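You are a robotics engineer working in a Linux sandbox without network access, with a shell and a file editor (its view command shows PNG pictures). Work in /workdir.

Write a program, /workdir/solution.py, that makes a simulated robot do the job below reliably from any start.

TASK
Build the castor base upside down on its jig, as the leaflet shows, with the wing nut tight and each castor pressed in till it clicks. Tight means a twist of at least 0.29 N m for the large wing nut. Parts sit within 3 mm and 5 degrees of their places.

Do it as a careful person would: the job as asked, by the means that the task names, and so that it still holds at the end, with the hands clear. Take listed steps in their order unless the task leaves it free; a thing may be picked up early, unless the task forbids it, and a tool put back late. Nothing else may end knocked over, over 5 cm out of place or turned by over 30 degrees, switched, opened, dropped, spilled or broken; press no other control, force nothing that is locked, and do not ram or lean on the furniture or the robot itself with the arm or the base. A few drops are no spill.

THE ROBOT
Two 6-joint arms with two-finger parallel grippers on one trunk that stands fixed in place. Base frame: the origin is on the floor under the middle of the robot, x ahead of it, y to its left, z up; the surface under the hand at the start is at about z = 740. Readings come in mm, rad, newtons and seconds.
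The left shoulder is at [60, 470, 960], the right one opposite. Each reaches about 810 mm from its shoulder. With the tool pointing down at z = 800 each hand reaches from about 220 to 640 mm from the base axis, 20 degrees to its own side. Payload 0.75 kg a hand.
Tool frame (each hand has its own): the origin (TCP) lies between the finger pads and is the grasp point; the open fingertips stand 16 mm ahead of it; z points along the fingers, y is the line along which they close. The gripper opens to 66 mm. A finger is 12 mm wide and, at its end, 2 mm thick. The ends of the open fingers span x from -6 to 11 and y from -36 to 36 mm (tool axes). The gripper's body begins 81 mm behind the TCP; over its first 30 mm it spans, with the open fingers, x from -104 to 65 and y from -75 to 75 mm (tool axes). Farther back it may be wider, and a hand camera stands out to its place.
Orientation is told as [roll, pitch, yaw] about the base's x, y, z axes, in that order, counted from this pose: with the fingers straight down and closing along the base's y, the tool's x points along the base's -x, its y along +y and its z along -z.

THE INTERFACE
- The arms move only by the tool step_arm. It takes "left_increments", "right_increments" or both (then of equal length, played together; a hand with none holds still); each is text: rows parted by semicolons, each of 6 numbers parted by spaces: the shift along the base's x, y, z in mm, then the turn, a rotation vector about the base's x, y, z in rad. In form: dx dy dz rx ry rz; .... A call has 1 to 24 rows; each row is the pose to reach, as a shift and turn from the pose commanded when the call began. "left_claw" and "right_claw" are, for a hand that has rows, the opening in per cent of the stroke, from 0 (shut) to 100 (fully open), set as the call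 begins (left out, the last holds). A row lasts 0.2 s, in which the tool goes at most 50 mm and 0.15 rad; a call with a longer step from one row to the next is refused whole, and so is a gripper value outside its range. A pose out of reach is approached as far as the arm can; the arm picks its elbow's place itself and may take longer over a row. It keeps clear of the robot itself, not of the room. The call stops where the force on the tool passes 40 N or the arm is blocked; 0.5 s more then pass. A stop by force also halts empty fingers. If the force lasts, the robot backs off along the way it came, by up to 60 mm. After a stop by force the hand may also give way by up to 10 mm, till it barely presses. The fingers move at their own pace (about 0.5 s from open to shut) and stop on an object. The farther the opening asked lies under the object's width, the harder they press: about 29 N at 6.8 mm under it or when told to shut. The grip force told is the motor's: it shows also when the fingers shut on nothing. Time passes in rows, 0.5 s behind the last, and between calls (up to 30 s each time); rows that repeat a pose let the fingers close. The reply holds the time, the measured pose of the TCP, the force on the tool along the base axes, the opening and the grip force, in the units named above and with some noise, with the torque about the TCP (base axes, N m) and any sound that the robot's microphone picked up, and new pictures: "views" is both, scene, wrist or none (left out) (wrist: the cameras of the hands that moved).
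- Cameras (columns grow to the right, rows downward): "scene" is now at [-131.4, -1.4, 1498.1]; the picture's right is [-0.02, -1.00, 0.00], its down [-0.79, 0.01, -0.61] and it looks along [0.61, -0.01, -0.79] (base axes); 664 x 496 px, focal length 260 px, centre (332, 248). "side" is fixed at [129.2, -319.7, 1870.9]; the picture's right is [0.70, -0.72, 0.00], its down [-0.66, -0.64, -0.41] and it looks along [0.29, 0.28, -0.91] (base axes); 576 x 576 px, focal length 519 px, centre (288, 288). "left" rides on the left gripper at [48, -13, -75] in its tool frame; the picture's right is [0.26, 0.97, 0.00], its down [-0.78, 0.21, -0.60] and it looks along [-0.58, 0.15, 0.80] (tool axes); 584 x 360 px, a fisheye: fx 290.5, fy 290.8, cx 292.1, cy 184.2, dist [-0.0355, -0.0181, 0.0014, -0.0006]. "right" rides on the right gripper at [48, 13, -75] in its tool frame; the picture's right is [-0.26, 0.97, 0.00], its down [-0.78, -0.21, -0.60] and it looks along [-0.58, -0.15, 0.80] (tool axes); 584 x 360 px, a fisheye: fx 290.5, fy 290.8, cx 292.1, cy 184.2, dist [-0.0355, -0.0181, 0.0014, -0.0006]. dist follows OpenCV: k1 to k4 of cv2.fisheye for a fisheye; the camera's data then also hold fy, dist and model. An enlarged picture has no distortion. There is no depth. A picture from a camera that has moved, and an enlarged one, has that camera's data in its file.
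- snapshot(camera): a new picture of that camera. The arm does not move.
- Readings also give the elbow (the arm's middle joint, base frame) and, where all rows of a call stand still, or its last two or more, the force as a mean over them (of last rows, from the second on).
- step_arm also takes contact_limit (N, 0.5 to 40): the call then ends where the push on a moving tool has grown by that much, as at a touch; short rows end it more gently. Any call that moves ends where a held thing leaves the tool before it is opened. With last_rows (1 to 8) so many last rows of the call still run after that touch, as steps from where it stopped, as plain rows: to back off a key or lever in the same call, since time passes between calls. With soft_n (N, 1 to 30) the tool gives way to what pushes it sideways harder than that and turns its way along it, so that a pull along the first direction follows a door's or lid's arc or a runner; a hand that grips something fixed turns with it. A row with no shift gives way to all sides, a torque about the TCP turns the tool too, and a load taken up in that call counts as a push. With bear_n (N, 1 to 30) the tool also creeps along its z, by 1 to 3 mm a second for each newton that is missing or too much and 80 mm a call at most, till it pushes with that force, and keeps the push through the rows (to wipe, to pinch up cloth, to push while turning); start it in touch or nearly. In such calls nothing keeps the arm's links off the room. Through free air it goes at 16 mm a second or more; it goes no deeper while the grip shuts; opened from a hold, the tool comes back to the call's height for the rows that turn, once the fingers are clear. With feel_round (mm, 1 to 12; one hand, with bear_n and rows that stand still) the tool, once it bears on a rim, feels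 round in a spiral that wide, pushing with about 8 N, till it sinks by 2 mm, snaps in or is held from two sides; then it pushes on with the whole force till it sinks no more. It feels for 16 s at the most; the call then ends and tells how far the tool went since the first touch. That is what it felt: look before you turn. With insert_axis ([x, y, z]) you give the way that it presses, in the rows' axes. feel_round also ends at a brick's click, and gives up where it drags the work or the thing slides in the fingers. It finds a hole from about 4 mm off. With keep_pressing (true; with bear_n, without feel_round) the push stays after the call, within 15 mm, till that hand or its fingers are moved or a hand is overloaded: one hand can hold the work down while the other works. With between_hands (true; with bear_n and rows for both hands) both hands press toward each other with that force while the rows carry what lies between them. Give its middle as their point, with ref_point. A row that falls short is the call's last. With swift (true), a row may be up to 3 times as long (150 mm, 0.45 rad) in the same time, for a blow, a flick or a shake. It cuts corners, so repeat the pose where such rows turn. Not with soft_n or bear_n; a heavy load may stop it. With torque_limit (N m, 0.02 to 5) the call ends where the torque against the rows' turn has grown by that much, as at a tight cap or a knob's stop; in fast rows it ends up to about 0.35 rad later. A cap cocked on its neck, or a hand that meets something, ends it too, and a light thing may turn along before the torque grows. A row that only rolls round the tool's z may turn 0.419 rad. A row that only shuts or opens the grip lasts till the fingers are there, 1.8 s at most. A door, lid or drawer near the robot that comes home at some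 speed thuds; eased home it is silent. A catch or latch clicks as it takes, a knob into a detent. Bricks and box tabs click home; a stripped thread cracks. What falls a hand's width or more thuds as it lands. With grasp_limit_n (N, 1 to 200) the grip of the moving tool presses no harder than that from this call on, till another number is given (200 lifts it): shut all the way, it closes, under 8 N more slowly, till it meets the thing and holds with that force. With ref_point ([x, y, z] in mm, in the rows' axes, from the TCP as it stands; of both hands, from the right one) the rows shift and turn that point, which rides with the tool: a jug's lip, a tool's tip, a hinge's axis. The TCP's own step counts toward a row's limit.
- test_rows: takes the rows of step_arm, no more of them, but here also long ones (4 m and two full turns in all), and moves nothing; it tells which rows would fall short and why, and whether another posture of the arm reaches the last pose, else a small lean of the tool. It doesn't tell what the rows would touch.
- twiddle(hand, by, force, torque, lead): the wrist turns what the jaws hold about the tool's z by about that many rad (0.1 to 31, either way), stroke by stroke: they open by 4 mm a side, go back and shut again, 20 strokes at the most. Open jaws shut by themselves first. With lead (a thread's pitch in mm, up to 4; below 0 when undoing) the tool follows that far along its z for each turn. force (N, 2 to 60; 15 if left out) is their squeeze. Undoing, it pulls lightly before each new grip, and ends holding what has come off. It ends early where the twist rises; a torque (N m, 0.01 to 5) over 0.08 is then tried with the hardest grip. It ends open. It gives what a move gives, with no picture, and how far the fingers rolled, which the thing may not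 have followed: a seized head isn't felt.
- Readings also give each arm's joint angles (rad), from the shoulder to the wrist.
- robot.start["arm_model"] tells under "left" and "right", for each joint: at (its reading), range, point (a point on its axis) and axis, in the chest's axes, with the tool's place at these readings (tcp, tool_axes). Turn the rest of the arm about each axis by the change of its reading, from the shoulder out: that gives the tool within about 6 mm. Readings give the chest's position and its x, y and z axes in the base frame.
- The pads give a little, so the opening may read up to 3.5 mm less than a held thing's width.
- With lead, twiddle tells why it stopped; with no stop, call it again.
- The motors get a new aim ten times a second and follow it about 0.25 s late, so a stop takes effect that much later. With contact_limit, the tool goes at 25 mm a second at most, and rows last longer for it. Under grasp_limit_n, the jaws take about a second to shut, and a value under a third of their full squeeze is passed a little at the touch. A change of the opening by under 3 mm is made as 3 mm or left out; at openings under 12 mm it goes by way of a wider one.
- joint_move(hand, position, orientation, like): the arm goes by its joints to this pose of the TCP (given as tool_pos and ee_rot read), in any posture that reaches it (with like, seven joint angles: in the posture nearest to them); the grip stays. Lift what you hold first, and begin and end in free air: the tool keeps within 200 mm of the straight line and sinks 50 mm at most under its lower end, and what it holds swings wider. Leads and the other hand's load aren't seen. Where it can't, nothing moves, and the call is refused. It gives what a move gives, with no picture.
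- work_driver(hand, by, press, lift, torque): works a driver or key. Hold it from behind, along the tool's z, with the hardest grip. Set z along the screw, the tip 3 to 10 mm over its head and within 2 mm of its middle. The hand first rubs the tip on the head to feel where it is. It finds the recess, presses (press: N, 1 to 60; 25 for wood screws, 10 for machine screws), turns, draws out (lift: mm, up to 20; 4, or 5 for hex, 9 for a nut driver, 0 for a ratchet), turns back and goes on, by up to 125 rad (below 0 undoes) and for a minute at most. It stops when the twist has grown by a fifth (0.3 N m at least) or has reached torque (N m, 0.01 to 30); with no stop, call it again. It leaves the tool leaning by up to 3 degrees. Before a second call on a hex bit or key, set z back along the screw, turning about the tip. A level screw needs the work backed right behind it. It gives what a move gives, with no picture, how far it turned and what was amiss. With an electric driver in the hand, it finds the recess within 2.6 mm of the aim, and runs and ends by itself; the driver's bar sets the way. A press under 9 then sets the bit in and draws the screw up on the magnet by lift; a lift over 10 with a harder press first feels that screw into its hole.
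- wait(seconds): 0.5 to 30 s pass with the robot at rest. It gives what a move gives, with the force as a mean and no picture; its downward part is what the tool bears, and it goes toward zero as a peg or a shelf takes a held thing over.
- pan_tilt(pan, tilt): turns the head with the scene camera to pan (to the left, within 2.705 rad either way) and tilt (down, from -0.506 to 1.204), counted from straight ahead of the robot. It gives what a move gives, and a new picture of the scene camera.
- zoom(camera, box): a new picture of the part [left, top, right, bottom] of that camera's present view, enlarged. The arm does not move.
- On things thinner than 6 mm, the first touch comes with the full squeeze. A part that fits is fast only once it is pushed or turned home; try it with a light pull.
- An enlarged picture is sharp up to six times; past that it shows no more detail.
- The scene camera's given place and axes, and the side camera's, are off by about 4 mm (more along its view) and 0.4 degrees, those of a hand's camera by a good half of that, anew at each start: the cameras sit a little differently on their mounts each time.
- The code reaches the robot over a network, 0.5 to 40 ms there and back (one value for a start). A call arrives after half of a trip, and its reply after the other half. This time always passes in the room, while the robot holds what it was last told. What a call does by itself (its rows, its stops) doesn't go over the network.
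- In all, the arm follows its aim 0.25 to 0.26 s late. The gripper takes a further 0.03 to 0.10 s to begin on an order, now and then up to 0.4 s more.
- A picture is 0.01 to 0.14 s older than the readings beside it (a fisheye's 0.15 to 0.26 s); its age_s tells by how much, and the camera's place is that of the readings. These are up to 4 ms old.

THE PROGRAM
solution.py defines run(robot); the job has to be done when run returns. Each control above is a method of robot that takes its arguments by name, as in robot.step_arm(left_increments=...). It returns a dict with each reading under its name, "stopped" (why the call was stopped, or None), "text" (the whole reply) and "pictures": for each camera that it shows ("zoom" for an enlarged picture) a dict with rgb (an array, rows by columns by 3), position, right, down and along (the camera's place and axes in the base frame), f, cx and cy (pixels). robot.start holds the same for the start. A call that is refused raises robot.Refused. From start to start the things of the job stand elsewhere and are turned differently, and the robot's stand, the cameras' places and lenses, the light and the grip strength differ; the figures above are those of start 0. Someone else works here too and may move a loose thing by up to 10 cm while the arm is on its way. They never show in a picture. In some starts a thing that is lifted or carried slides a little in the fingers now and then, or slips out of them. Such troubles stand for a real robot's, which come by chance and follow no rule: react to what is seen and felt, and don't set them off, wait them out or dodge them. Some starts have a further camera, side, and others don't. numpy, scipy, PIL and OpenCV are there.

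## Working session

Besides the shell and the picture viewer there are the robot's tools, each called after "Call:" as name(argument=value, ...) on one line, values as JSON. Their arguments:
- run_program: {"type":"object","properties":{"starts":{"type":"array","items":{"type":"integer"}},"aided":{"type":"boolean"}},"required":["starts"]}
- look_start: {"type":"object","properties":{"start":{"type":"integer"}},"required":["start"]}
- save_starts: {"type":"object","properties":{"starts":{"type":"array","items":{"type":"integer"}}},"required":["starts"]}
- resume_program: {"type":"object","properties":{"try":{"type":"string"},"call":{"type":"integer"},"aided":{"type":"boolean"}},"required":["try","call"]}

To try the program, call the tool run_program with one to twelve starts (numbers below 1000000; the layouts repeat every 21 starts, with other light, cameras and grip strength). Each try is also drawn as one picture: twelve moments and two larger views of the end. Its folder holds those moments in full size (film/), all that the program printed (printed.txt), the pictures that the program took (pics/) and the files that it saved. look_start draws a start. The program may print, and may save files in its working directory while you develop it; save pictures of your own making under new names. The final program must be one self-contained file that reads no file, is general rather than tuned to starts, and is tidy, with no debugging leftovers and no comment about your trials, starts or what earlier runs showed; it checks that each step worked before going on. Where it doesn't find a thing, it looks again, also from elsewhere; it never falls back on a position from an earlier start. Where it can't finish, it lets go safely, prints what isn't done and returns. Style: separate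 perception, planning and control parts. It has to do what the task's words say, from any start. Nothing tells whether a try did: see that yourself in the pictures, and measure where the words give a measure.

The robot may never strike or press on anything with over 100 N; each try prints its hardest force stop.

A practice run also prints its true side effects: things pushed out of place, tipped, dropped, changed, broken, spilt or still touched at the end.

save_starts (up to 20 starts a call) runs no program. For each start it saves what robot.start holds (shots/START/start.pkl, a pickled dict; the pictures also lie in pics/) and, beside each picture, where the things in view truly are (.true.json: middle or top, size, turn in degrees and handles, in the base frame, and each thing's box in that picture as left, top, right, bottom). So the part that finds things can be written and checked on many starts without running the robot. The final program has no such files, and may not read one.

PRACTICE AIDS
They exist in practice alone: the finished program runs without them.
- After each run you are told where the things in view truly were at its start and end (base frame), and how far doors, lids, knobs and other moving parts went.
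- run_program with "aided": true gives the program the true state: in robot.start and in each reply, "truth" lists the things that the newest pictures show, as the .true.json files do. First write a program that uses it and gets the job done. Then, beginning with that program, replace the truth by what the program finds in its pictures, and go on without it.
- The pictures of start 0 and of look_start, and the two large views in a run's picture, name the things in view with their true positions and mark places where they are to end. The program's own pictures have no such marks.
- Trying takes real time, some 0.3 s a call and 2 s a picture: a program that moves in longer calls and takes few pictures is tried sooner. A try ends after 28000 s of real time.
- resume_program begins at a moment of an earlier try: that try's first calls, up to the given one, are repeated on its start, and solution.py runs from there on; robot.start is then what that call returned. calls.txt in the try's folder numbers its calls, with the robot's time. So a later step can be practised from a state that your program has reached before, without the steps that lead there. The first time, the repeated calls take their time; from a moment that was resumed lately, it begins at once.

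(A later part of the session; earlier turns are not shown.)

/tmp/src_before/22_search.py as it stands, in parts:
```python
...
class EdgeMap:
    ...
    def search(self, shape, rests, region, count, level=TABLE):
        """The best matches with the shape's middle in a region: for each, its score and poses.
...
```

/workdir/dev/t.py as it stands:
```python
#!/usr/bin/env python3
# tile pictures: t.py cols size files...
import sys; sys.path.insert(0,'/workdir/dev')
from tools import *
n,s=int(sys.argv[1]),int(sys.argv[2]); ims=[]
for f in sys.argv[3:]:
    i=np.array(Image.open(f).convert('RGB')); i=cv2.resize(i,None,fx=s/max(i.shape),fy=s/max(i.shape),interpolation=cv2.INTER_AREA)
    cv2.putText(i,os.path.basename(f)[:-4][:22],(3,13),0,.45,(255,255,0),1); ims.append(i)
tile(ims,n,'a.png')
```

```bash
cd /workdir; python3 dev/t.py 2 760 runs/038_start64/s/0117.jpg runs/038_start64/s/0132.jpg runs/038_start64/s/0165.jpg runs/038_start64/s/0171.jpg; cat src/25_observer.py
```

```text
def spun(pose, point, angles):
    """A pose turned about the vertical through a point, by each of some angles in degrees."""
    return turned_about(pose, point, EZ, np.array(angles) * DEG)


def cocked(seat):
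    """The poses of a washer that has caught on the stud's tip, over its seat."""
    return raised(seat, 8) @ turn(EZ, np.arange(8) * 45 * DEG) @ turn(EY, 24 * DEG)


def is_seated(body, seat, across):
    """Whether a part is down in a seat whose place is known to within across."""
    tip = FITTINGS[body.shape].tip
    miss = apply(body.pose, tip) - apply(seat, tip)
    loosely = body.shape in (NUT, CASTOR)       # these two go the last of the way later
    return (norm(miss[:2]) < across and abs(miss[2]) < (3.5 if loosely else 2.0)
            and lean(body.pose) < (7 if loosely else 3.5) * DEG)


class Observer:
    """Keeps a scene up to date from pictures."""

    def __init__(self, scene):
        self.scene, self.head = scene, None

    def overview(self, view):
        """Takes in the head's view of the whole work top; gives the fitted parts that it does not show."""
        scene, first = self.scene, self.head is None
        if first:
            view.camera = Body(view.told, [4, 4, 10, 0.007, 0.007, 0.007])
            aim_camera(view, [scene.hub], 30)
            fit([(view, [scene.hub])], (8, 5, 3, 2, 1.3, 1, 1))
            self.head = Body(view.camera.pose)
        view.camera = self.head
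        edges, colours = EdgeMap(view), Colours(view, self.samples(view))
        if first:
            outline = cv2.convexHull(np.argwhere(colours.top)[:, ::-1].astype(np.int32))
            scene.top = view.on_level(outline[:, 0], TABLE)
        self.find_turn(edges)
        scene.loose = [body for body in scene.loose if self.may_be_there(view, body)]
        doubted = self.check_seats(view)
        within = np.array(list(itertools.product((200, 840), (-800, 700), [TABLE + 10])))
        survey = self.survey(edges, colours, outlined(view, [scene.top]) & outlined(view, [within]))
        if first:
            scene.fixtures = survey.fixtures()
        scene.loose += survey.parts(scene.missing(), 0.48)
        heights = self.unknown_heights(view, survey.strange(), colours.shaded)
        if first:
            scene.tall = np.maximum(scene.tall, np.where(heights > TABLE + 120, heights, 0))
        scene.ground = np.maximum(scene.tall, np.where(heights > TABLE + 120, 0, heights))
        return doubted

    def close_view(self, view, shape):
        """Searches a wide view from a hand's camera for the missing parts of a kind."""
        scene, edges, samples = self.scene, EdgeMap(view), self.samples(view)
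        fingers = silhouette(view, [Body(view.camera.pose @ pose, shape=form) for form, pose, _ in view.covers], 4)
        samples = samples[~fingers[tuple(samples.astype(int).T[::-1])]]
        if len(samples) < 12:
            return
        edges.blank(fingers)
        places = view.on_level(np.moveaxis(np.indices(view.size[::-1])[::-1], 0, -1), TABLE + 10)
        near = np.linalg.norm(places - view.camera.pose[:3, 3], axis=-1) < 420
        near &= Relief.within(scene.top, -20)[Relief.cells(places)]
        survey = self.survey(edges, Colours(view, samples), near & ~fingers)
        for body in survey.parts({shape: scene.missing()[shape]}, 0.6):
            scene.loose.append(body)
            close = np.linalg.norm(Relief.grid() - body.centre, axis=-1) < body.shape.radius + 50
            scene.ground[close] = scene.tall[close]

    def samples(self, view):
        """Pixels of the work top to both sides of the jig; many of them show it bare."""
        scene = self.scene
        places = np.array(list(itertools.product(range(-220, 301, 20), range(-560, 561, 20), [0])))
        places = scene.centre + places[np.hypot(places[:, 0].clip(None, 0), places[:, 1]) > 235]
        if scene.top is not None:
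            places = places[Relief.within(scene.top, 0)[Relief.cells(places)]]
        pixels = view.project(places)
        return pixels[view.contains(pixels)]

    def survey(self, edges, colours, region):
        """A search of a view for loose parts that are not known yet."""
        scene = self.scene
        flat = [body for body in scene.assembly() if body.shape in (HUB, LEG, DISC)]
        rest = [body for body in scene.assembly() if body.shape not in (HUB, LEG, DISC)]
        region = region & (cv2.erode(colours.bare.astype(np.uint8), round_kernel(6)) == 0)
        return Survey(edges, [*flat, scene.jig, *scene.fixtures], rest + scene.loose, region, colours,
                      scene.phantoms)

    def covers(self, *without):
        """All the bodies of the scene but some loose ones and some (shape, slot)."""
        scene = self.scene
        return [scene.jig, *scene.assembly(without), *scene.fixtures,
                *(body for body in scene.loose if body not in without)]

    def may_be_there(self, view, body):
        """Whether the view shows a loose part where it was, or could not show it."""
        seen = observe(view, body.shape, body.pose, level_spread(body.pose, 2, 1, 0.02, 0.04), self.covers(body))
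        return seen.support > 0.5 or seen.seen < 0.15 * len(body.shape.edges)

    def find_turn(self, edges):
        """Finds how the hub is turned, from its legs if it has any."""
        scene, view = self.scene, edges.view
        legs = {slot: pose for (shape, slot), pose in scene.fitted.items() if shape is LEG}
        turns = np.arange(-180, 180) * DEG
        hubs, still = scene.hub.pose @ turn(EZ, turns), np.zeros((1, 2), int)
        scores = [edges.scores(edges.coarse, LEG, hubs @ pose, still) for pose in legs.values()]
        scores = np.mean(scores or [edges.scores(edges.fine, HUB, hubs, still)], 0)[:, 0]
        scene.turn_hub(turns[np.argmax(scores - 0.1 * abs(turns))])
        misses = []
        for slot, pose in legs.items():
            pose = scene.hub.pose @ pose
            leg = observe(view, LEG, pose, level_spread(pose, 3, 0.5, 0.005, 0.03), self.covers((LEG, slot)))
            if leg.support > 0.5:
                misses.append(scene.turn_toward(leg.pose, slot))
        if misses:
            scene.turn_hub(np.mean(misses))

    def check_seats(self, view):
        """Takes the parts that lie in an empty seat as loose; gives the fitted ones that seem to be gone."""
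        scene, order, doubted = self.scene, list(FITTINGS), []
        for shape, slot in [(shape, slot) for shape in order for slot in range(FITTINGS[shape].count)]:
            key, later = (shape, slot), order[order.index(shape) + 1:]
            if key in scene.fitted and shape is not NUT and any(other[0] in later for other in scene.fitted):
                continue
            if key in scene.fitted:
                body = self.in_seat(view, shape, slot)
                if body.support < 0.35 and body.seen > 30:
                    doubted.append(key)
            elif shape is scene.next_shape() and scene.missing()[shape] > 0:
                body = self.in_seat(view, shape, slot)
                if body.support > 0.6 and all(norm(body.centre - other.centre) > 10 for other in scene.loose):
                    scene.loose.append(body)
        return doubted

    def confirm(self, view, shape, slot):
        """Whether a picture from a hand's camera shows a fitted part in its seat."""
        self.find_support(view, shape, slot, self.scene.hub.pose @ support_pose(shape, slot))
        return self.in_seat(view, shape, slot).support > 0.45

    def in_seat(self, view, shape, slot):
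        """The best fit of a part at a seat, in any turn that it may have there."""
        seat = self.scene.hub.pose @ self.scene.fitted.get((shape, slot), seat_pose(shape, slot))
        spread, covers = level_spread(seat, 2.5, 3 if shape is NUT else 1, 0.02, 0.1), self.covers((shape, slot))
        body = observe(view, shape, seat, spread, covers, 4)
        if body.support < 0.6 and shape in (NUT, CASTOR):
            body = best_of(observe(view, shape, pose, spread, covers, 5)
                           for pose in spun(seat, seat[:3, 3], range(0, 360, 20)))
        elif body.support < 0.6 and shape is WASHER:
            body = best_of(observe(view, shape, pose, level_spread(pose, 2.5, 2, 0.15, 0.1), covers, 4)
                           for pose in [seat, *cocked(seat)])
        return body

    def unknown_heights(self, view, strange, shaded):
        """How high a thing may stand on each cell, if all of it is to show in the strange pixels."""
        cores = cv2.morphologyEx((strange & ~shaded).astype(np.uint8), cv2.MORPH_OPEN, round_kernel(6))
        strange = cv2.dilate(cores, np.ones((71, 71), np.uint8)) & strange
        strange = cv2.morphologyEx(strange, cv2.MORPH_OPEN, round_kernel(7))
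        strange = cv2.morphologyEx(strange, cv2.MORPH_CLOSE, round_kernel(12)) > 0
        grid, heights = Relief.grid(), np.full(Relief.SIZE, TABLE, np.float32)
        alive = Relief.within(self.scene.top, 10) & view.contains(view.project(grid))
        for rise in range(0, 300, 6):
            pixels = view.project(grid[alive] + rise * EZ)
            columns, rows = pixels.clip(0, view.size - 1).astype(int).T
            alive[alive] = strange[rows, columns]
            heights[alive] = TABLE + rise + 6
        return heights

    def refine(self, view, body):
        """Fits a loose part anew from a close picture; tells whether it is still there."""
        seen = locate(view, body.shape, spun(body.pose, body.centre, (0, 14, -14, 28, -28)),
                      level_spread(body.pose, 4, 1.5, 0.06, 0.15), self.covers(body), 12)
        if seen:
            body.pose = seen.pose
        return bool(seen)

    def find_load(self, view, tool, load):
        """Fits a held part anew, which may have slid or swung between the fingers; gives its body or None."""
        pad = inverse(load.held) @ shift(PAD)
        carry = np.kron(np.eye(2), pad[:3, :3])
        carry[:3, 3:] = np.cross(np.eye(3), pad[:3, 3]) @ pad[:3, :3]
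        spread = carry @ np.diag(np.square([2, 0.5, 2, 0.03, 0.12, 0.03])) @ carry.T
        poses = tool @ turned_about(load.held, PAD, EY, np.array([0, 8, -8, 18, -18, 30, -30]) * DEG)
        body = locate(view, load.shape, poses, spread, self.covers(), 8)
        if body:
            steady = observe(view, load.shape, poses[0], spread / 16, self.covers(), widths=(3, 2, 1.3, 1, 1))
            body = steady if steady.evidence > 0.9 * body.evidence else body
            load.held = inverse(tool) @ body.pose
        return body

    def find_hub(self, view, pose, covers=()):
        """The hub's pose as a hand's camera sees it, or None. Its turn is kept, where it shows."""
        scene, spin = self.scene, 0.001 if (DISC, 0) in self.scene.fitted else 0.04
        hub = locate(view, HUB, spun(pose, pose[:3, 3], (0, 6, -6) if spin > 0.01 else (0,)),
                     level_spread(pose, 2, 1, 0.004, spin), [*scene.assembly()[1:], *covers], 4)
        if hub:
            scene.turn_hub(wrap(heading(hub.pose[:, 0]) - heading(scene.hub.pose[:, 0])))
        return hub and hub.pose

    def find_leg(self, view, pose, slot, covers=(), doubt=3.0):
        """A fitted leg's pose as a hand's camera sees it, or None. The hub's turn is set by it."""
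        scene = self.scene
        leg = locate(view, BUSHED_LEG if (BUSH, slot) in scene.fitted else LEG,
                     spun(pose, scene.centre, (0, 5, -5, 10, -10) if doubt > 2 else (0,)),
                     level_spread(pose, doubt, 1, 0.004, doubt / 100),
                     [*scene.assembly([(LEG, slot), (BUSH, slot)]), *covers], 4 * doubt)
        if leg:
            scene.turn_hub(scene.turn_toward(leg.pose, slot))
        return leg and leg.pose

    def find_support(self, view, shape, slot, pose, covers=(), doubt=3.0):
        """The frame that a seat is given in, as a hand's camera sees it near a pose; or None."""
        if FITTINGS[shape].support is LEG:
            return self.find_leg(view, pose, slot, covers, doubt)
        hub = self.find_hub(view, pose @ inverse(support_pose(shape, slot)), covers)
        return None if hub is None else hub @ support_pose(shape, slot)

    def seated_slot(self, view, body):
        """The empty slot that a loose part is seen to sit in, or None."""
        slot = self.scene.slot_near(body)
        if slot is not None:
            support = self.scene.hub.pose @ support_pose(body.shape, slot)
            support = self.find_support(view, body.shape, slot, support, [body])
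            if support is not None and is_seated(body, support @ FITTINGS[body.shape].seat, 3.0):
                return slot
        return None

    def find_released(self, view, body):
        """Fits a part that was let go just over its pose; tells whether it has come to rest there."""
        poses = [raised(body.pose, height) for height in (0, 4, 10, 18)]
        seen = locate(view, body.shape, poses, level_spread(body.pose, 1.5, 4, 0.04, 0.08), self.covers(body), 5)
        if seen:
            body.pose = seen.pose
        return bool(seen) or self.refine(view, body)

    def find_nut(self, view):
        """The nut's height over the washer, or None. Its pose is kept in the scene."""
        scene = self.scene
        disc, nut = (scene.hub.pose @ scene.fitted[shape, 0] for shape in (DISC, NUT))
        seen = locate(view, DISC, [disc], level_spread(disc, 2, 1, 0.004, 0.001), [Body(nut, shape=NUT)], 3)
        if not seen:
            return None
        offset = shift(seen.pose[:3, 3] - disc[:3, 3])
        body = best_of(observe(view, NUT, pose, level_spread(nut, 0.7, 2, 0.01, 0.2), widths=(8, 5, 3, 2, 1.3, 1, 1))
                       for pose in offset @ nut @ turn(EZ, np.arange(8) * math.pi / 8))
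        if body.support < 0.5:
            return None
        height = (inverse(seen.pose) @ body.pose)[2, 3]
        own = turn(EZ, heading(body.pose[:, 0]) - heading(scene.hub.pose[:, 0]))
        scene.fitted[NUT, 0] = raised(own, HUB_TOP + height)
        return height - DISC_TOP - WASHER_TOP
```

View /workdir/viz/a.png

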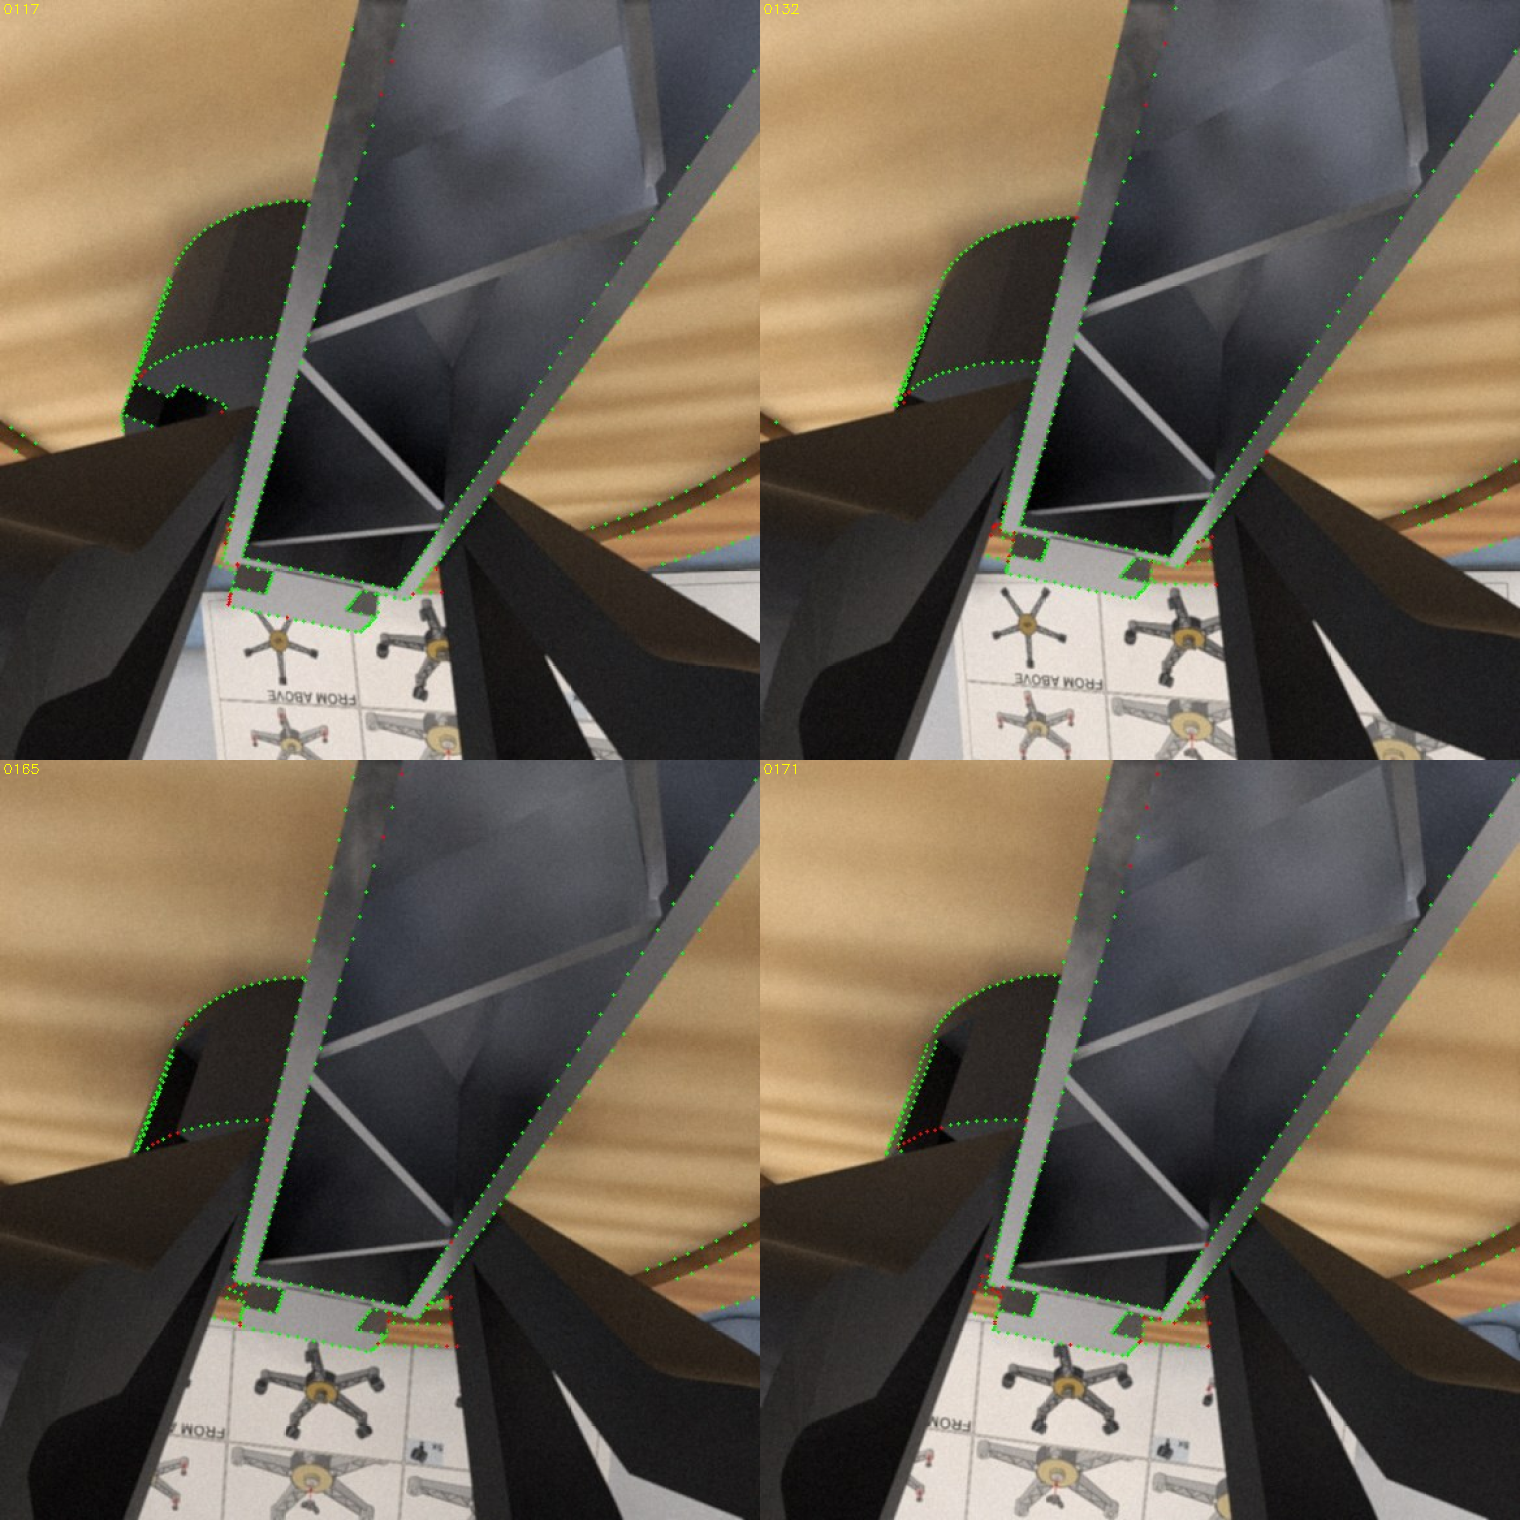

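```bash
cd /workdir; cat > dev/li2.py <<'EOF'
import re,sys
for run in sys.argv[1:]:
    cur=None; out=''
    for line in open(run+'/notes.txt'):
        m=re.match(r'\[(\d+) \d+s\] MOVE (\w+) (\w+)',line)
        if m:
            if cur=='leg' and '|' in out: print(out[:260])
            cur=m[3]; out='%s %s %s'%(run[-10:],m[1],m[2][0])
        if cur!='leg': continue
        m=re.search(r'grasp (\d+)',line)
        if m: out+=' g'+m[1]
        m=re.search(r'find_support hub (LOST)? s([\d.]+) n(\d+) d\[(.*?)\]',line)
        if m: out+=' |%.1f'%float(m[4].split()[5])+('L' if m[1] else '')
        m=re.search(r'look miss \[(.*?)\]',line)
        if m:
            z=float(m[1].split()[2]); out+='' if z>40.9 else ' IN' if z<36 else ' X'
        if ' slide' in line: out+='s'
        if 'TURN' in line or 'FITTED' in line:
            if '|' in out: print(out[:260]); out=''
EOF
python3 dev/li2.py runs/035* runs/036* runs/038*
```

```text
35_start24 78 l g17 |0.2 |0.1 |-0.0 IN
35_start24 115 l g37 |-1.2 |-0.0 X |-0.1 |-0.2 IN
35_start24 192 l g17 |-1.3 |0.6 |-0.0 |-0.3 IN
35_start24 237 l g17 |-1.2 |0.2 |-0.2 |0.1 |-0.2 Xs |0.2 Xs |0.2 X |0.1 |-0.1 Xs |0.1 Xs |-0.2 IN
35_start24 309 l g43 |1.4 |-2.5 |0.8 |2.8 |-3.5s |-1.7 |-0.2 |-0.5 |0.3 |0.5 IN
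35_start34 79 l g13 |0.4 |-0.4 |0.1 |-0.0 |0.0 IN
35_start34 125 l g13 |-1.1 |0.0 |-0.1 |-0.1 IN
35_start34 168 l g15 |-1.0 |-0.3 |0.4 |-0.4 IN
35_start34 213 l g13 |-1.0 |-0.0 |-0.3 IN
35_start34 276 l g41 |-0.1 |0.7 |0.7 |-0.1 |1.4s |-1.6 |-0.2 |-0.1 |-0.0 |-0.0 IN
35_start39 55 l g17 |0.5 |0.1 |0.0 IN
35_start39 93 l g17 |-0.9 |-0.2 |-0.1 |-0.1 X |0.1 IN
35_start39 145 l g17 |-1.1 |-0.1 |0.1 |-0.4 IN
35_start39 192 l g17 |-1.5 |-0.1 |0.1 |0.0 Xs |-0.3 IN
35_start39 262 l g17 |-1.8 |0.4 |-0.1 |0.0 |-0.2 IN
35_start47 57 l g15 |0.2 |-0.2 |-0.0 |-0.1 IN
35_start47 98 l g13 |-1.3 |0.1 |-0.0 |-0.1 |0.1 IN
36_start42 76 l g13 |0.1 |-0.1 |-0.1 |0.1 |-0.1 X |0.1 |0.1 |-0.1 IN
36_start42 123 l g19 |-0.4 |0.7 |-0.1 |1.0 |-0.5 IN
36_start42 202 l g13 |0.3 |0.2 |-0.1 |0.0 |-0.4 IN
36_start42 251 l g13 |2.0 |-0.3 |-0.0 |-0.2 IN
36_start42 289 l g17 |1.3 |0.7 |0.0 |-0.1 Xs |0.1 IN
36_start43 94 l g19 |0.7 |0.7 |1.4 |1.0 |0.3 Xs |1.0 Xs |0.6 X |0.2 |0.1 |-0.0 |-0.5 IN
36_start43 175 l g17 |-0.7 |-0.5 |0.1 |-0.1 |0.1 IN
36_start43 228 l g19 |-1.4 |-0.4 |0.1 Xs |-0.2 IN
36_start43 271 l g21 |-0.9 |1.4 |1.6 |-2.3 |1.4 X |-1.6 |2.0 |-1.4 |2.7 IN
36_start43 352 l g21 |-0.4 |0.2 |0.4 |-0.0 |0.6 Xs |-0.6 IN
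36_start49 77 l g19 |1.2 |1.1 |1.2 |1.8 |-3.8 Xs |0.2 Xs |-0.4 X |0.1 |0.8 |-0.1 |-0.8 IN
36_start49 153 l g19 |-0.2 |-0.6 |0.2 |0.1 |-0.4 IN
36_start49 204 l g17 |-1.1 |0.0 |-0.3 IN
36_start49 264 l g17 |0.3 |0.5 |-0.1 X |-0.0 |-0.0 |0.1 |-0.2 IN
36_start49 347 l g19 |-1.8 |-0.3 |-0.4 IN
36_start68 57 l g15 |0.2 |0.1 |-0.1 |-0.1 |-0.1 X |-0.1 |0.0 IN
36_start68 139 l g15 |-1.1 |-0.2 |0.0 |0.1 |0.0 Xs |-0.1 IN
36_start68 192 l g15 |-1.3 |0.1 |-0.4 IN
36_start68 262 l g15 |0.4 |0.1 |-0.3 X |0.3 |0.1 IN
36_start68 335 l g15 |-1.5 |-0.2 |0.2 |-0.2 IN
38_start52 74 l g19 |2.1 |-1.5 |0.5 |-0.3 |0.0 Xs |-0.2 Xs |0.1 X |0.8 |-0.1 |0.4 |1.0 Xs |0.6 Xs |0.3 IN
38_start52 144 r g13 |2.2 |-0.2 |0.3 |-0.1 |-0.1 IN
38_start52 187 l g19 |0.3 |0.2 |0.0 Xs |0.1 Xs |0.2 X |-0.2 |0.4 Xs |0.2 IN
38_start52 242 l g21 |-1.7 |0.4 |-0.5 |0.3 |0.1 Xs |-0.5 Xs |1.2 IN
38_start52 309 l g21 |-0.1 |-0.5 |0.4 |0.4 |-0.2 Xs |0.2 Xs |-1.2 X |0.2 |0.3 IN
38_start52 397 l g19 |-1.9 |0.1 |-0.3 |0.4 IN
38_start53 120 l g21 |0.3 |2.0 |-1.2 |2.5 |-2.8 X |1.6 |-1.6 |2.2 |2.7 IN
38_start53 196 l g41 |-2.1 |1.1 |-0.1 |-0.1 |0.5 Xs |-0.3 |-0.6 |-0.4s
38_start53 272 l g21 |-1.1 |-0.1 |0.1 Xs |0.0 Xs |1.0 X |-0.7 |-0.4 Xs |-0.2 Xs |-0.1 X |1.1 |-0.5 |-0.1 |-0.3 Xs |-0.2 IN
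38_start53 372 l g21 |-1.7 |-0.0 |0.2 |0.2 |-0.6 IN
38_start53 441 l g21 |-1.7 |0.3 |-0.1 |-0.4 IN
38_start53 518 l g21 |0.3 |0.4 |-0.1 |0.0 Xs |-0.0 IN
38_start64 100 l g19 |0.5 |1.4 |1.7 |1.6 |1.7 X |2.4 |2.0 X |2.1 |2.1 Xs |2.4 Xs |2.5 X |2.1 |-4.9 |2.3 |1.9 Xs |-3.6 Xs |1.9 |2.0 |1.6 |-5.4 |3.0 Xs |-3.9 Xs |2.9 X |1.8 |1.9 |-6.2 |2.4s |1.5s |-3.3
38_start64 263 l g19 |0.3 |1.9 |-0.0 |-0.5 |1.4 Xs |-2.0 X |1.5 |-1.7 |2.5 |-1.3 Xs |-0.7s |1.1 IN
38_start64 338 l g17 |-0.5 |-0.6 |-0.0 Xs |0.0 IN
38_start64 377 l g19 |-2.0 |0.9 |-0.3 |0.0 |-0.2 Xs |0.0 IN
38_start64 434 l g19 |-1.8 |0.5 |-0.5 |0.5 Xs |-0.1 IN
38_start64 502 l g19 |-2.1 |0.2 |-0.0 |0.2 Xs |-0.1 Xs |0.3 X |-0.1 |0.2 |-0.4 IN
38_start70 79 l g19 |1.0 |1.6 |-0.6 |0.4 |-0.7 Xs |0.6 IN
38_start70 133 l g19 |1.5 |1.5 |0.9 |0.8 |-2.0 Xs |-0.6 Xs |0.2 X |0.8 |0.7 |2.4 |-0.5 Xs |1.2 Xs
38_start70 220 l g19 |0.6 |1.2 |1.2 |-0.6 |-0.4 X |0.8 |0.2 |0.0 |-0.5 IN
38_start70 291 l g17 |-1.0 |-0.1 |-0.2 IN
38_start70 331 l g19 |-1.3 |-0.3 |0.3 |-0.1 IN
38_start70 403 l g19 |-1.6 |0.4 |-0.0 |0.1 |-0.0 IN
```

```bash
cd /workdir; cat src/20_fit.py; cat src/10_shape.py
```

```text
# ======================================================================================
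# Perception
# ======================================================================================

class Body:
    """A pose that a fit may adjust, with the spread of its first guess along its own axes."""

    def __init__(self, pose, spread=None, shape=None):
        self.pose, self.guess, self.shape = pose.copy(), pose.copy(), shape
        self.spread = None if spread is None else np.asarray(spread, float)
        if self.spread is not None and self.spread.ndim == 1:
            self.spread = np.diag(self.spread ** 2)
        self.covariance = self.spread
        self.support, self.seen = 0.0, 0
        self.found_from = None      # the camera's place, for a body that a search has found

    @property
    def evidence(self):
        """How many more of its edge samples found an edge than would by chance."""
        return self.seen * (self.support - 0.35)

    @property
    def centre(self):
        return apply(self.pose, self.shape.middle)


def level_spread(pose, across, up, lean, spin):
    """The covariance, along a pose's own axes, of spreads that are given along the base's."""
    axes = np.kron(np.eye(2), pose[:3, :3].T)
    return axes @ np.diag(np.square([across, across, up, lean, lean, spin])) @ axes.T


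class View:
    """A picture without distortion, and the camera that took it."""

    def __init__(self, picture, camera=None):
        self.rgb = np.asarray(picture["rgb"])
        axes = np.c_[picture["right"], picture["down"], picture["along"]]
        self.told = frame(Rotation.from_matrix(axes).as_matrix(), picture["position"])
        self.camera = camera or Body(self.told)
        self.f, self.centre = picture["f"], np.array([picture["cx"], picture["cy"]]) - 0.5
        self.size = np.array(self.rgb.shape[1::-1])
        self.covers = []                    # (shape, pose) of what stands in the way
        self.tensors = {}

    def project(self, points):
        local = apply(inverse(self.camera.pose), points)
        return local[..., :2] / np.maximum(local[..., 2:], 1.0) * self.f + self.centre

    def on_level(self, pixels, z):
        """Where the rays through these pixels meet a level plane."""
        pixels = np.asarray(pixels, float)
        rays = np.concatenate([(pixels - self.centre) / self.f, np.ones_like(pixels[..., :1])], -1)
        rays = rays @ self.camera.pose[:3, :3].T
        return self.camera.pose[:3, 3] + rays * (z - self.camera.pose[2, 3]) / rays[..., 2:]

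    def contains(self, pixels, margin=0):
        return ((pixels >= margin) & (pixels <= self.size - 1 - margin)).all(-1)

    def tensor(self, blur):
        """The products of the colour gradients, relative to the brightness round about."""
        if blur not in self.tensors:
            smooth = cv2.GaussianBlur(self.rgb.astype(np.float32), (0, 0), blur)
            light = cv2.GaussianBlur(smooth.mean(2), (0, 0), 4 + 2 * blur) + 40
            gain = (math.hypot(blur, 0.9) / 8 / light)[..., None]
            gx = cv2.Sobel(smooth, -1, 1, 0) * gain
            gy = cv2.Sobel(smooth, -1, 0, 1) * gain
            self.tensors[blur] = np.dstack([(gx * gx).mean(2), (gx * gy).mean(2), (gy * gy).mean(2)])
        return self.tensors[blur]

    def contrast(self, pixels, normals, blur):
        """How strong an edge with these normals is at these pixels (samples x places x 2)."""
        tensor = cv2.remap(self.tensor(blur), pixels.astype(np.float32), None, cv2.INTER_LINEAR)
        x, y = normals[:, :1], normals[:, 1:]
        across = tensor[..., 0] * x * x + 2 * tensor[..., 1] * x * y + tensor[..., 2] * y * y
        along = tensor[..., 0] + tensor[..., 2] - across
        return np.sqrt(np.maximum(across - 3 * along, 0))


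def hidden(eye, points, covers):
    """Which of the points a convex piece of the covers, (shape, pose) each, hides from the eye."""
    result = np.zeros(len(points), bool)
    for shape, pose in covers:
        back = inverse(pose)
        start = apply(back, eye)
        rays = apply(back, points) - start
        lengths = np.linalg.norm(rays, axis=1)
        for solid in shape.solids:
            to_centre = solid.centre - start
            reach = rays @ to_centre / lengths
            near = np.flatnonzero((to_centre @ to_centre - reach ** 2 < solid.radius ** 2) & ~result)
            if not len(near):
                continue
            height = solid.planes[:, :3] @ start + solid.planes[:, 3] + 0.3
            rate = rays[near] @ solid.planes[:, :3].T
            cross = -height / np.where(abs(rate) < 1e-9, 1e-9, rate)
            enter = np.where(rate < 0, cross, 0).max(1)
            leave = np.where(rate >= 0, cross, 1).min(1)
            result[near] = enter < np.minimum(leave, 1)
    return result


def visible_edges(view, body, others=()):
    """The edge samples of a body that the view shows: places, tangents (own frame), numbers."""
    eye = view.camera.pose[:3, 3]
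    places, tangents, numbers = body.shape.facing(apply(inverse(body.pose), eye))
    world = apply(body.pose, places)
    ahead = (world - eye) @ view.camera.pose[:3, 2] > 10
    keep = np.flatnonzero(ahead & view.contains(view.project(world), 3))
    covers = [(b.shape, b.pose) for b in dict.fromkeys([body, *others])]
    covers += [(s, view.camera.pose @ p if mounted else p) for s, p, mounted in view.covers]
    keep = keep[~hidden(eye, world[keep], covers)]
    return places[keep], tangents[keep], numbers[keep]


def edge_pixels(view, body, places, tangents):
    """Where edge samples lie in the picture, their normals there and their camera coordinates."""
    relative = inverse(view.camera.pose) @ body.pose
    local = apply(relative, places)
    along = tangents @ relative[:3, :3].T
    flat = local[:, :2] / local[:, 2:]
    way = unit(along[:, :2] - flat * along[:, 2:])
    return flat * view.f + view.centre, np.c_[-way[:, 1], way[:, 0]], local


FAINT = 0.018       # the contrast at which an edge counts half


def match_edges(view, pixels, normals, width):
    """The offset of the picture's edge from each sample along its normal, and its trust."""
    blur = 0.7 if width < 3 else 1.2
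    steps = np.arange(-math.ceil(2.5 * width) - 1, math.ceil(2.5 * width) + 2.0)
    profile = view.contrast(pixels[:, None] + normals[:, None] * steps[:, None], normals, blur)
    left, middle, right = profile[:, :-2], profile[:, 1:-1], profile[:, 2:]
    peak = (middle > left) & (middle >= right)
    offsets = steps[1:-1] + peak * (left - right) / np.minimum(2 * (left - 2 * middle + right), -1e-9)
    rivals = cv2.dilate(profile, np.ones((1, 7), np.uint8))[:, 1:-1]
    strength = peak * middle ** 2 / (middle ** 2 + FAINT ** 2 + (0.3 * rivals) ** 2)
    weight = strength ** 2 * np.exp(-0.5 * (offsets / width) ** 2)
    total = weight.sum(1)
    return (weight * offsets).sum(1) / np.maximum(total, 1e-9), total / (total + 0.15)


def fit(sightings, widths=(5, 3, 2, 1.3, 1, 1)):
    """Adjusts the free bodies and cameras till the models' edges lie on the pictures' edges.

    sightings is a list of (view, bodies). Each body is left with its covariance, the number of
    its edge samples that were in sight and the share of them that found an edge.
    """
    bodies = dict.fromkeys(b for view, group in sightings for b in (view.camera, *group))
    free = [b for b in bodies if b.spread is not None]
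    slots = {b: slice(6 * i, 6 * i + 6) for i, b in enumerate(free)}
    samples = {}
    for count, width in enumerate(widths):
        normal, pull = np.zeros((6 * len(free),) * 2), np.zeros(6 * len(free))
        for body in free:
            weight = np.linalg.inv(body.spread)
            normal[slots[body], slots[body]] = weight
            pull[slots[body]] = weight @ untwist(inverse(body.pose) @ body.guess)
        trusts = {b: [] for b in bodies}
        for view, group in sightings:
            for body in group:
                if count % 2 == 0:
                    samples[view, body] = visible_edges(view, body, group)
                places, tangents, _ = samples[view, body]
                if not len(places):
                    continue
                pixels, normals, local = edge_pixels(view, body, places, tangents)
                offsets, trust = match_edges(view, pixels, normals, width)
                trusts[body].append(trust)
                slope = np.c_[normals, -(normals * local[:, :2]).sum(1) / local[:, 2]]
                slope *= view.f / local[:, 2:]
                jacobian = np.zeros((len(places), len(pull)))
                if view.camera in slots:
                    jacobian[:, slots[view.camera]] = np.c_[-slope, np.cross(slope, local)]
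                if body in slots:
                    own = slope @ (view.camera.pose[:3, :3].T @ body.pose[:3, :3])
                    jacobian[:, slots[body]] = np.c_[own, np.cross(places, own)]
                weighted = jacobian.T * (trust / (1.5 * width ** 2))
                normal += weighted @ jacobian
                pull += weighted @ offsets
        covariance = np.linalg.inv(normal) if free else normal
        step = covariance @ pull
        for body in free:
            body.pose = body.pose @ twist(step[slots[body]])
            body.covariance = covariance[slots[body], slots[body]]
    for body, parts in trusts.items():
        body.seen = sum(map(len, parts))
        body.support = float(np.concatenate(parts).mean()) if parts else 0.0


def best_offset(view, bodies, reach):
    """The shift in the picture, up to reach pixels, that lays the bodies' edges best on its edges."""
    found = [edge_pixels(view, b, *visible_edges(view, b, bodies)[:2])[:2] for b in bodies]
    pixels, normals = (np.vstack(part) for part in zip(*found))
    if len(pixels) < 8:
        return np.zeros(2), 0.0
    thin = slice(None, None, 1 + len(pixels) // 300)
    pitch = max(1.5, reach / 14)
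    steps = np.arange(-round(reach / pitch), round(reach / pitch) + 1) * pitch
    grid = np.stack(np.meshgrid(steps, steps), -1).reshape(-1, 2)
    contrast = view.contrast(pixels[thin, None] + grid, normals[thin], 1.2 if pitch < 3 else 2.0)
    score = (contrast ** 2 / (contrast ** 2 + (2 * FAINT) ** 2)).mean(0)
    best = np.argmax(score * (1 - 0.15 * (grid ** 2).sum(1) / reach ** 2))
    return grid[best], float(score[best])


def aim_camera(view, bodies, reach):
    """Turns the view's camera so that the bodies fall where the picture shows them."""
    offset, _ = best_offset(view, bodies, reach)
    view.camera.pose = view.camera.pose @ frame(rot(np.array([offset[1], -offset[0], 0]) / view.f))


# ======================================================================================
# Part models
# ======================================================================================

class Solid:
    """A convex piece of a thing."""

    def __init__(self, points):
        points = np.asarray(points, float)
        hull = ConvexHull(points)
        self.points = points[hull.vertices]
        self.planes = np.unique(hull.equations.round(5), axis=0)
        self.centre = (self.points.min(0) + self.points.max(0)) / 2
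        self.radius = float(np.linalg.norm(self.points - self.centre, axis=1).max())


class Shape:
    """A rigid thing: its sharp edges and round walls for the eye, and its convex pieces."""

    def __init__(self, step=2.0, name="thing"):
        self.step, self.name = step, name
        self.edges = np.zeros((0, 12))      # place, tangent and the normals of the two faces
        self.walls = np.zeros((0, 9))       # place on the axis, axis, radius, its slope, spare
        self.solids = []
        self.sketches = {}                  # samples of the edges in sight, by way of looking

    def points(self):
        return np.vstack([solid.points for solid in self.solids])

    def cloud(self):
        """Some two hundred points all over it."""
        points = np.r_[self.points, self.edges[:, :3]]
        return points[::1 + len(points) // 200]

    def middle(self):
        return (self.points.min(0) + self.points.max(0)) / 2

    def radius(self):
        return float(np.linalg.norm(self.points - self.middle, axis=1).max())

    def corners(self, margin):
        return np.array(list(itertools.product(*zip(self.points.min(0) - margin,
                                                    self.points.max(0) + margin))))

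    def line(self, a, b, normal_a, normal_b):
        a, b = np.array(a, float), np.array(b, float)
        count = max(1, round(norm(b - a) / self.step + 0.013))
        places = a + np.outer((np.arange(count) + 0.5) / count, b - a)
        rest = np.r_[unit(b - a), unit(normal_a), unit(normal_b)]
        self.edges = np.vstack([self.edges, np.c_[places, np.tile(rest, (count, 1))]])

    def outline(self, corners, z, facing=1, closed=True):
        """The level edges of an anticlockwise outline; z may be one height for each corner."""
        corners = np.c_[corners, np.broadcast_to(z, len(corners))]
        for a, b in list(zip(corners, np.roll(corners, -1, 0)))[:None if closed else -1]:
            self.line(a, b, facing * EZ, np.cross(b - a, EZ))

    def upright(self, before, corner, after, low, high):
        """The upright edge at a corner of an anticlockwise outline."""
        a, b, c = (np.r_[p, 0.0] for p in (before, corner, after))
        self.line(b + low * EZ, b + high * EZ, np.cross(b - a, EZ), np.cross(c - b, EZ))

    def ring(self, radius, z, facing=1, outward=1, base=np.eye(4), arc=(0, 2 * math.pi)):
        count = max(3, round(radius * (arc[1] - arc[0]) / self.step + 0.013))
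        angles = arc[0] + (np.arange(count) + 0.5) / count * (arc[1] - arc[0])
        radial = np.c_[np.cos(angles), np.sin(angles), 0 * angles]
        axes = base[:3, :3].T
        rows = np.c_[apply(base, radial * radius + z * EZ), np.cross(EZ, radial) @ axes,
                     np.tile(facing * EZ @ axes, (count, 1)), outward * radial @ axes]
        self.edges = np.vstack([self.edges, rows])

    def wall(self, radius, low, high, base=np.eye(4), top_radius=None):
        """A round wall, seen by its two outlines."""
        slope = 0 if top_radius is None else (top_radius - radius) / (high - low)
        count = max(1, round((high - low) / self.step + 0.013))
        rise = (np.arange(count) + 0.5) / count * (high - low)
        rows = np.c_[apply(base, np.outer(low + rise, EZ)), np.tile(base[:3, 2], (count, 1)),
                     radius + slope * rise, np.full(count, slope), np.zeros(count)]
        self.walls = np.vstack([self.walls, rows])

    def drum(self, radius, low, high, base=np.eye(4), top_radius=None, sides=16):
        angles = np.arange(sides) * 2 * math.pi / sides
        circle = np.c_[np.cos(angles), np.sin(angles), 0 * angles]
        points = np.r_[circle * radius + low * EZ, circle * (top_radius or radius) + high * EZ]
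        self.solids.append(Solid(apply(base, points)))

    def block(self, xs, ys, zs, base=np.eye(4)):
        self.solids.append(Solid(apply(base, list(itertools.product(xs, ys, zs)))))

    def board(self, half_length, half_width, low, high, base=np.eye(4)):
        """A plain block with its edges."""
        corners = np.array([(1, 1), (-1, 1), (-1, -1), (1, -1)]) * [half_length, half_width]
        corners += base[:2, 3]
        self.outline(corners, high)
        self.outline(corners, low, -1)
        self.block((-half_length, half_length), (-half_width, half_width), (low, high), base)

    def join(self, other, place):
        """Takes in another shape that sits at a place on this one."""
        self.edges = np.vstack([self.edges, other.edges + np.r_[place, np.zeros(9)]])
        self.walls = np.vstack([self.walls, other.walls + np.r_[place, np.zeros(6)]])
        self.solids += [Solid(solid.points + place) for solid in other.solids]
        return self

    def facing(self, eye):
        """The edge samples that face an eye in the thing's frame: places, tangents, numbers."""
        sight = unit(eye - self.edges[:, :3])
        front = np.maximum((sight * self.edges[:, 6:9]).sum(1), (sight * self.edges[:, 9:]).sum(1))
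        keep = np.flatnonzero(front > 0.05)
        places, tangents, numbers = [self.edges[keep, :3]], [self.edges[keep, 3:6]], [keep]
        if len(self.walls):
            centre, axis = self.walls[:, :3], self.walls[:, 3:6]
            radius, slope = self.walls[:, 6:7], self.walls[:, 7:8]
            rise = ((eye - centre) * axis).sum(1, keepdims=True)
            across = eye - centre - rise * axis
            cosine = (radius + slope * rise) / np.linalg.norm(across, axis=1, keepdims=True)
            keep = np.flatnonzero(abs(cosine[:, 0]) < 0.9)
            sine = np.sqrt(np.maximum(1 - cosine ** 2, 0))
            for k, side in enumerate((1, -1)):
                radial = unit(across) * cosine + side * sine * np.cross(axis, unit(across))
                places.append((centre + radial * radius)[keep])
                tangents.append(unit(axis + radial * slope)[keep])
                numbers.append(keep + len(self.edges) + k * len(self.walls))
        return np.vstack(places), np.vstack(tangents), np.concatenate(numbers)
```

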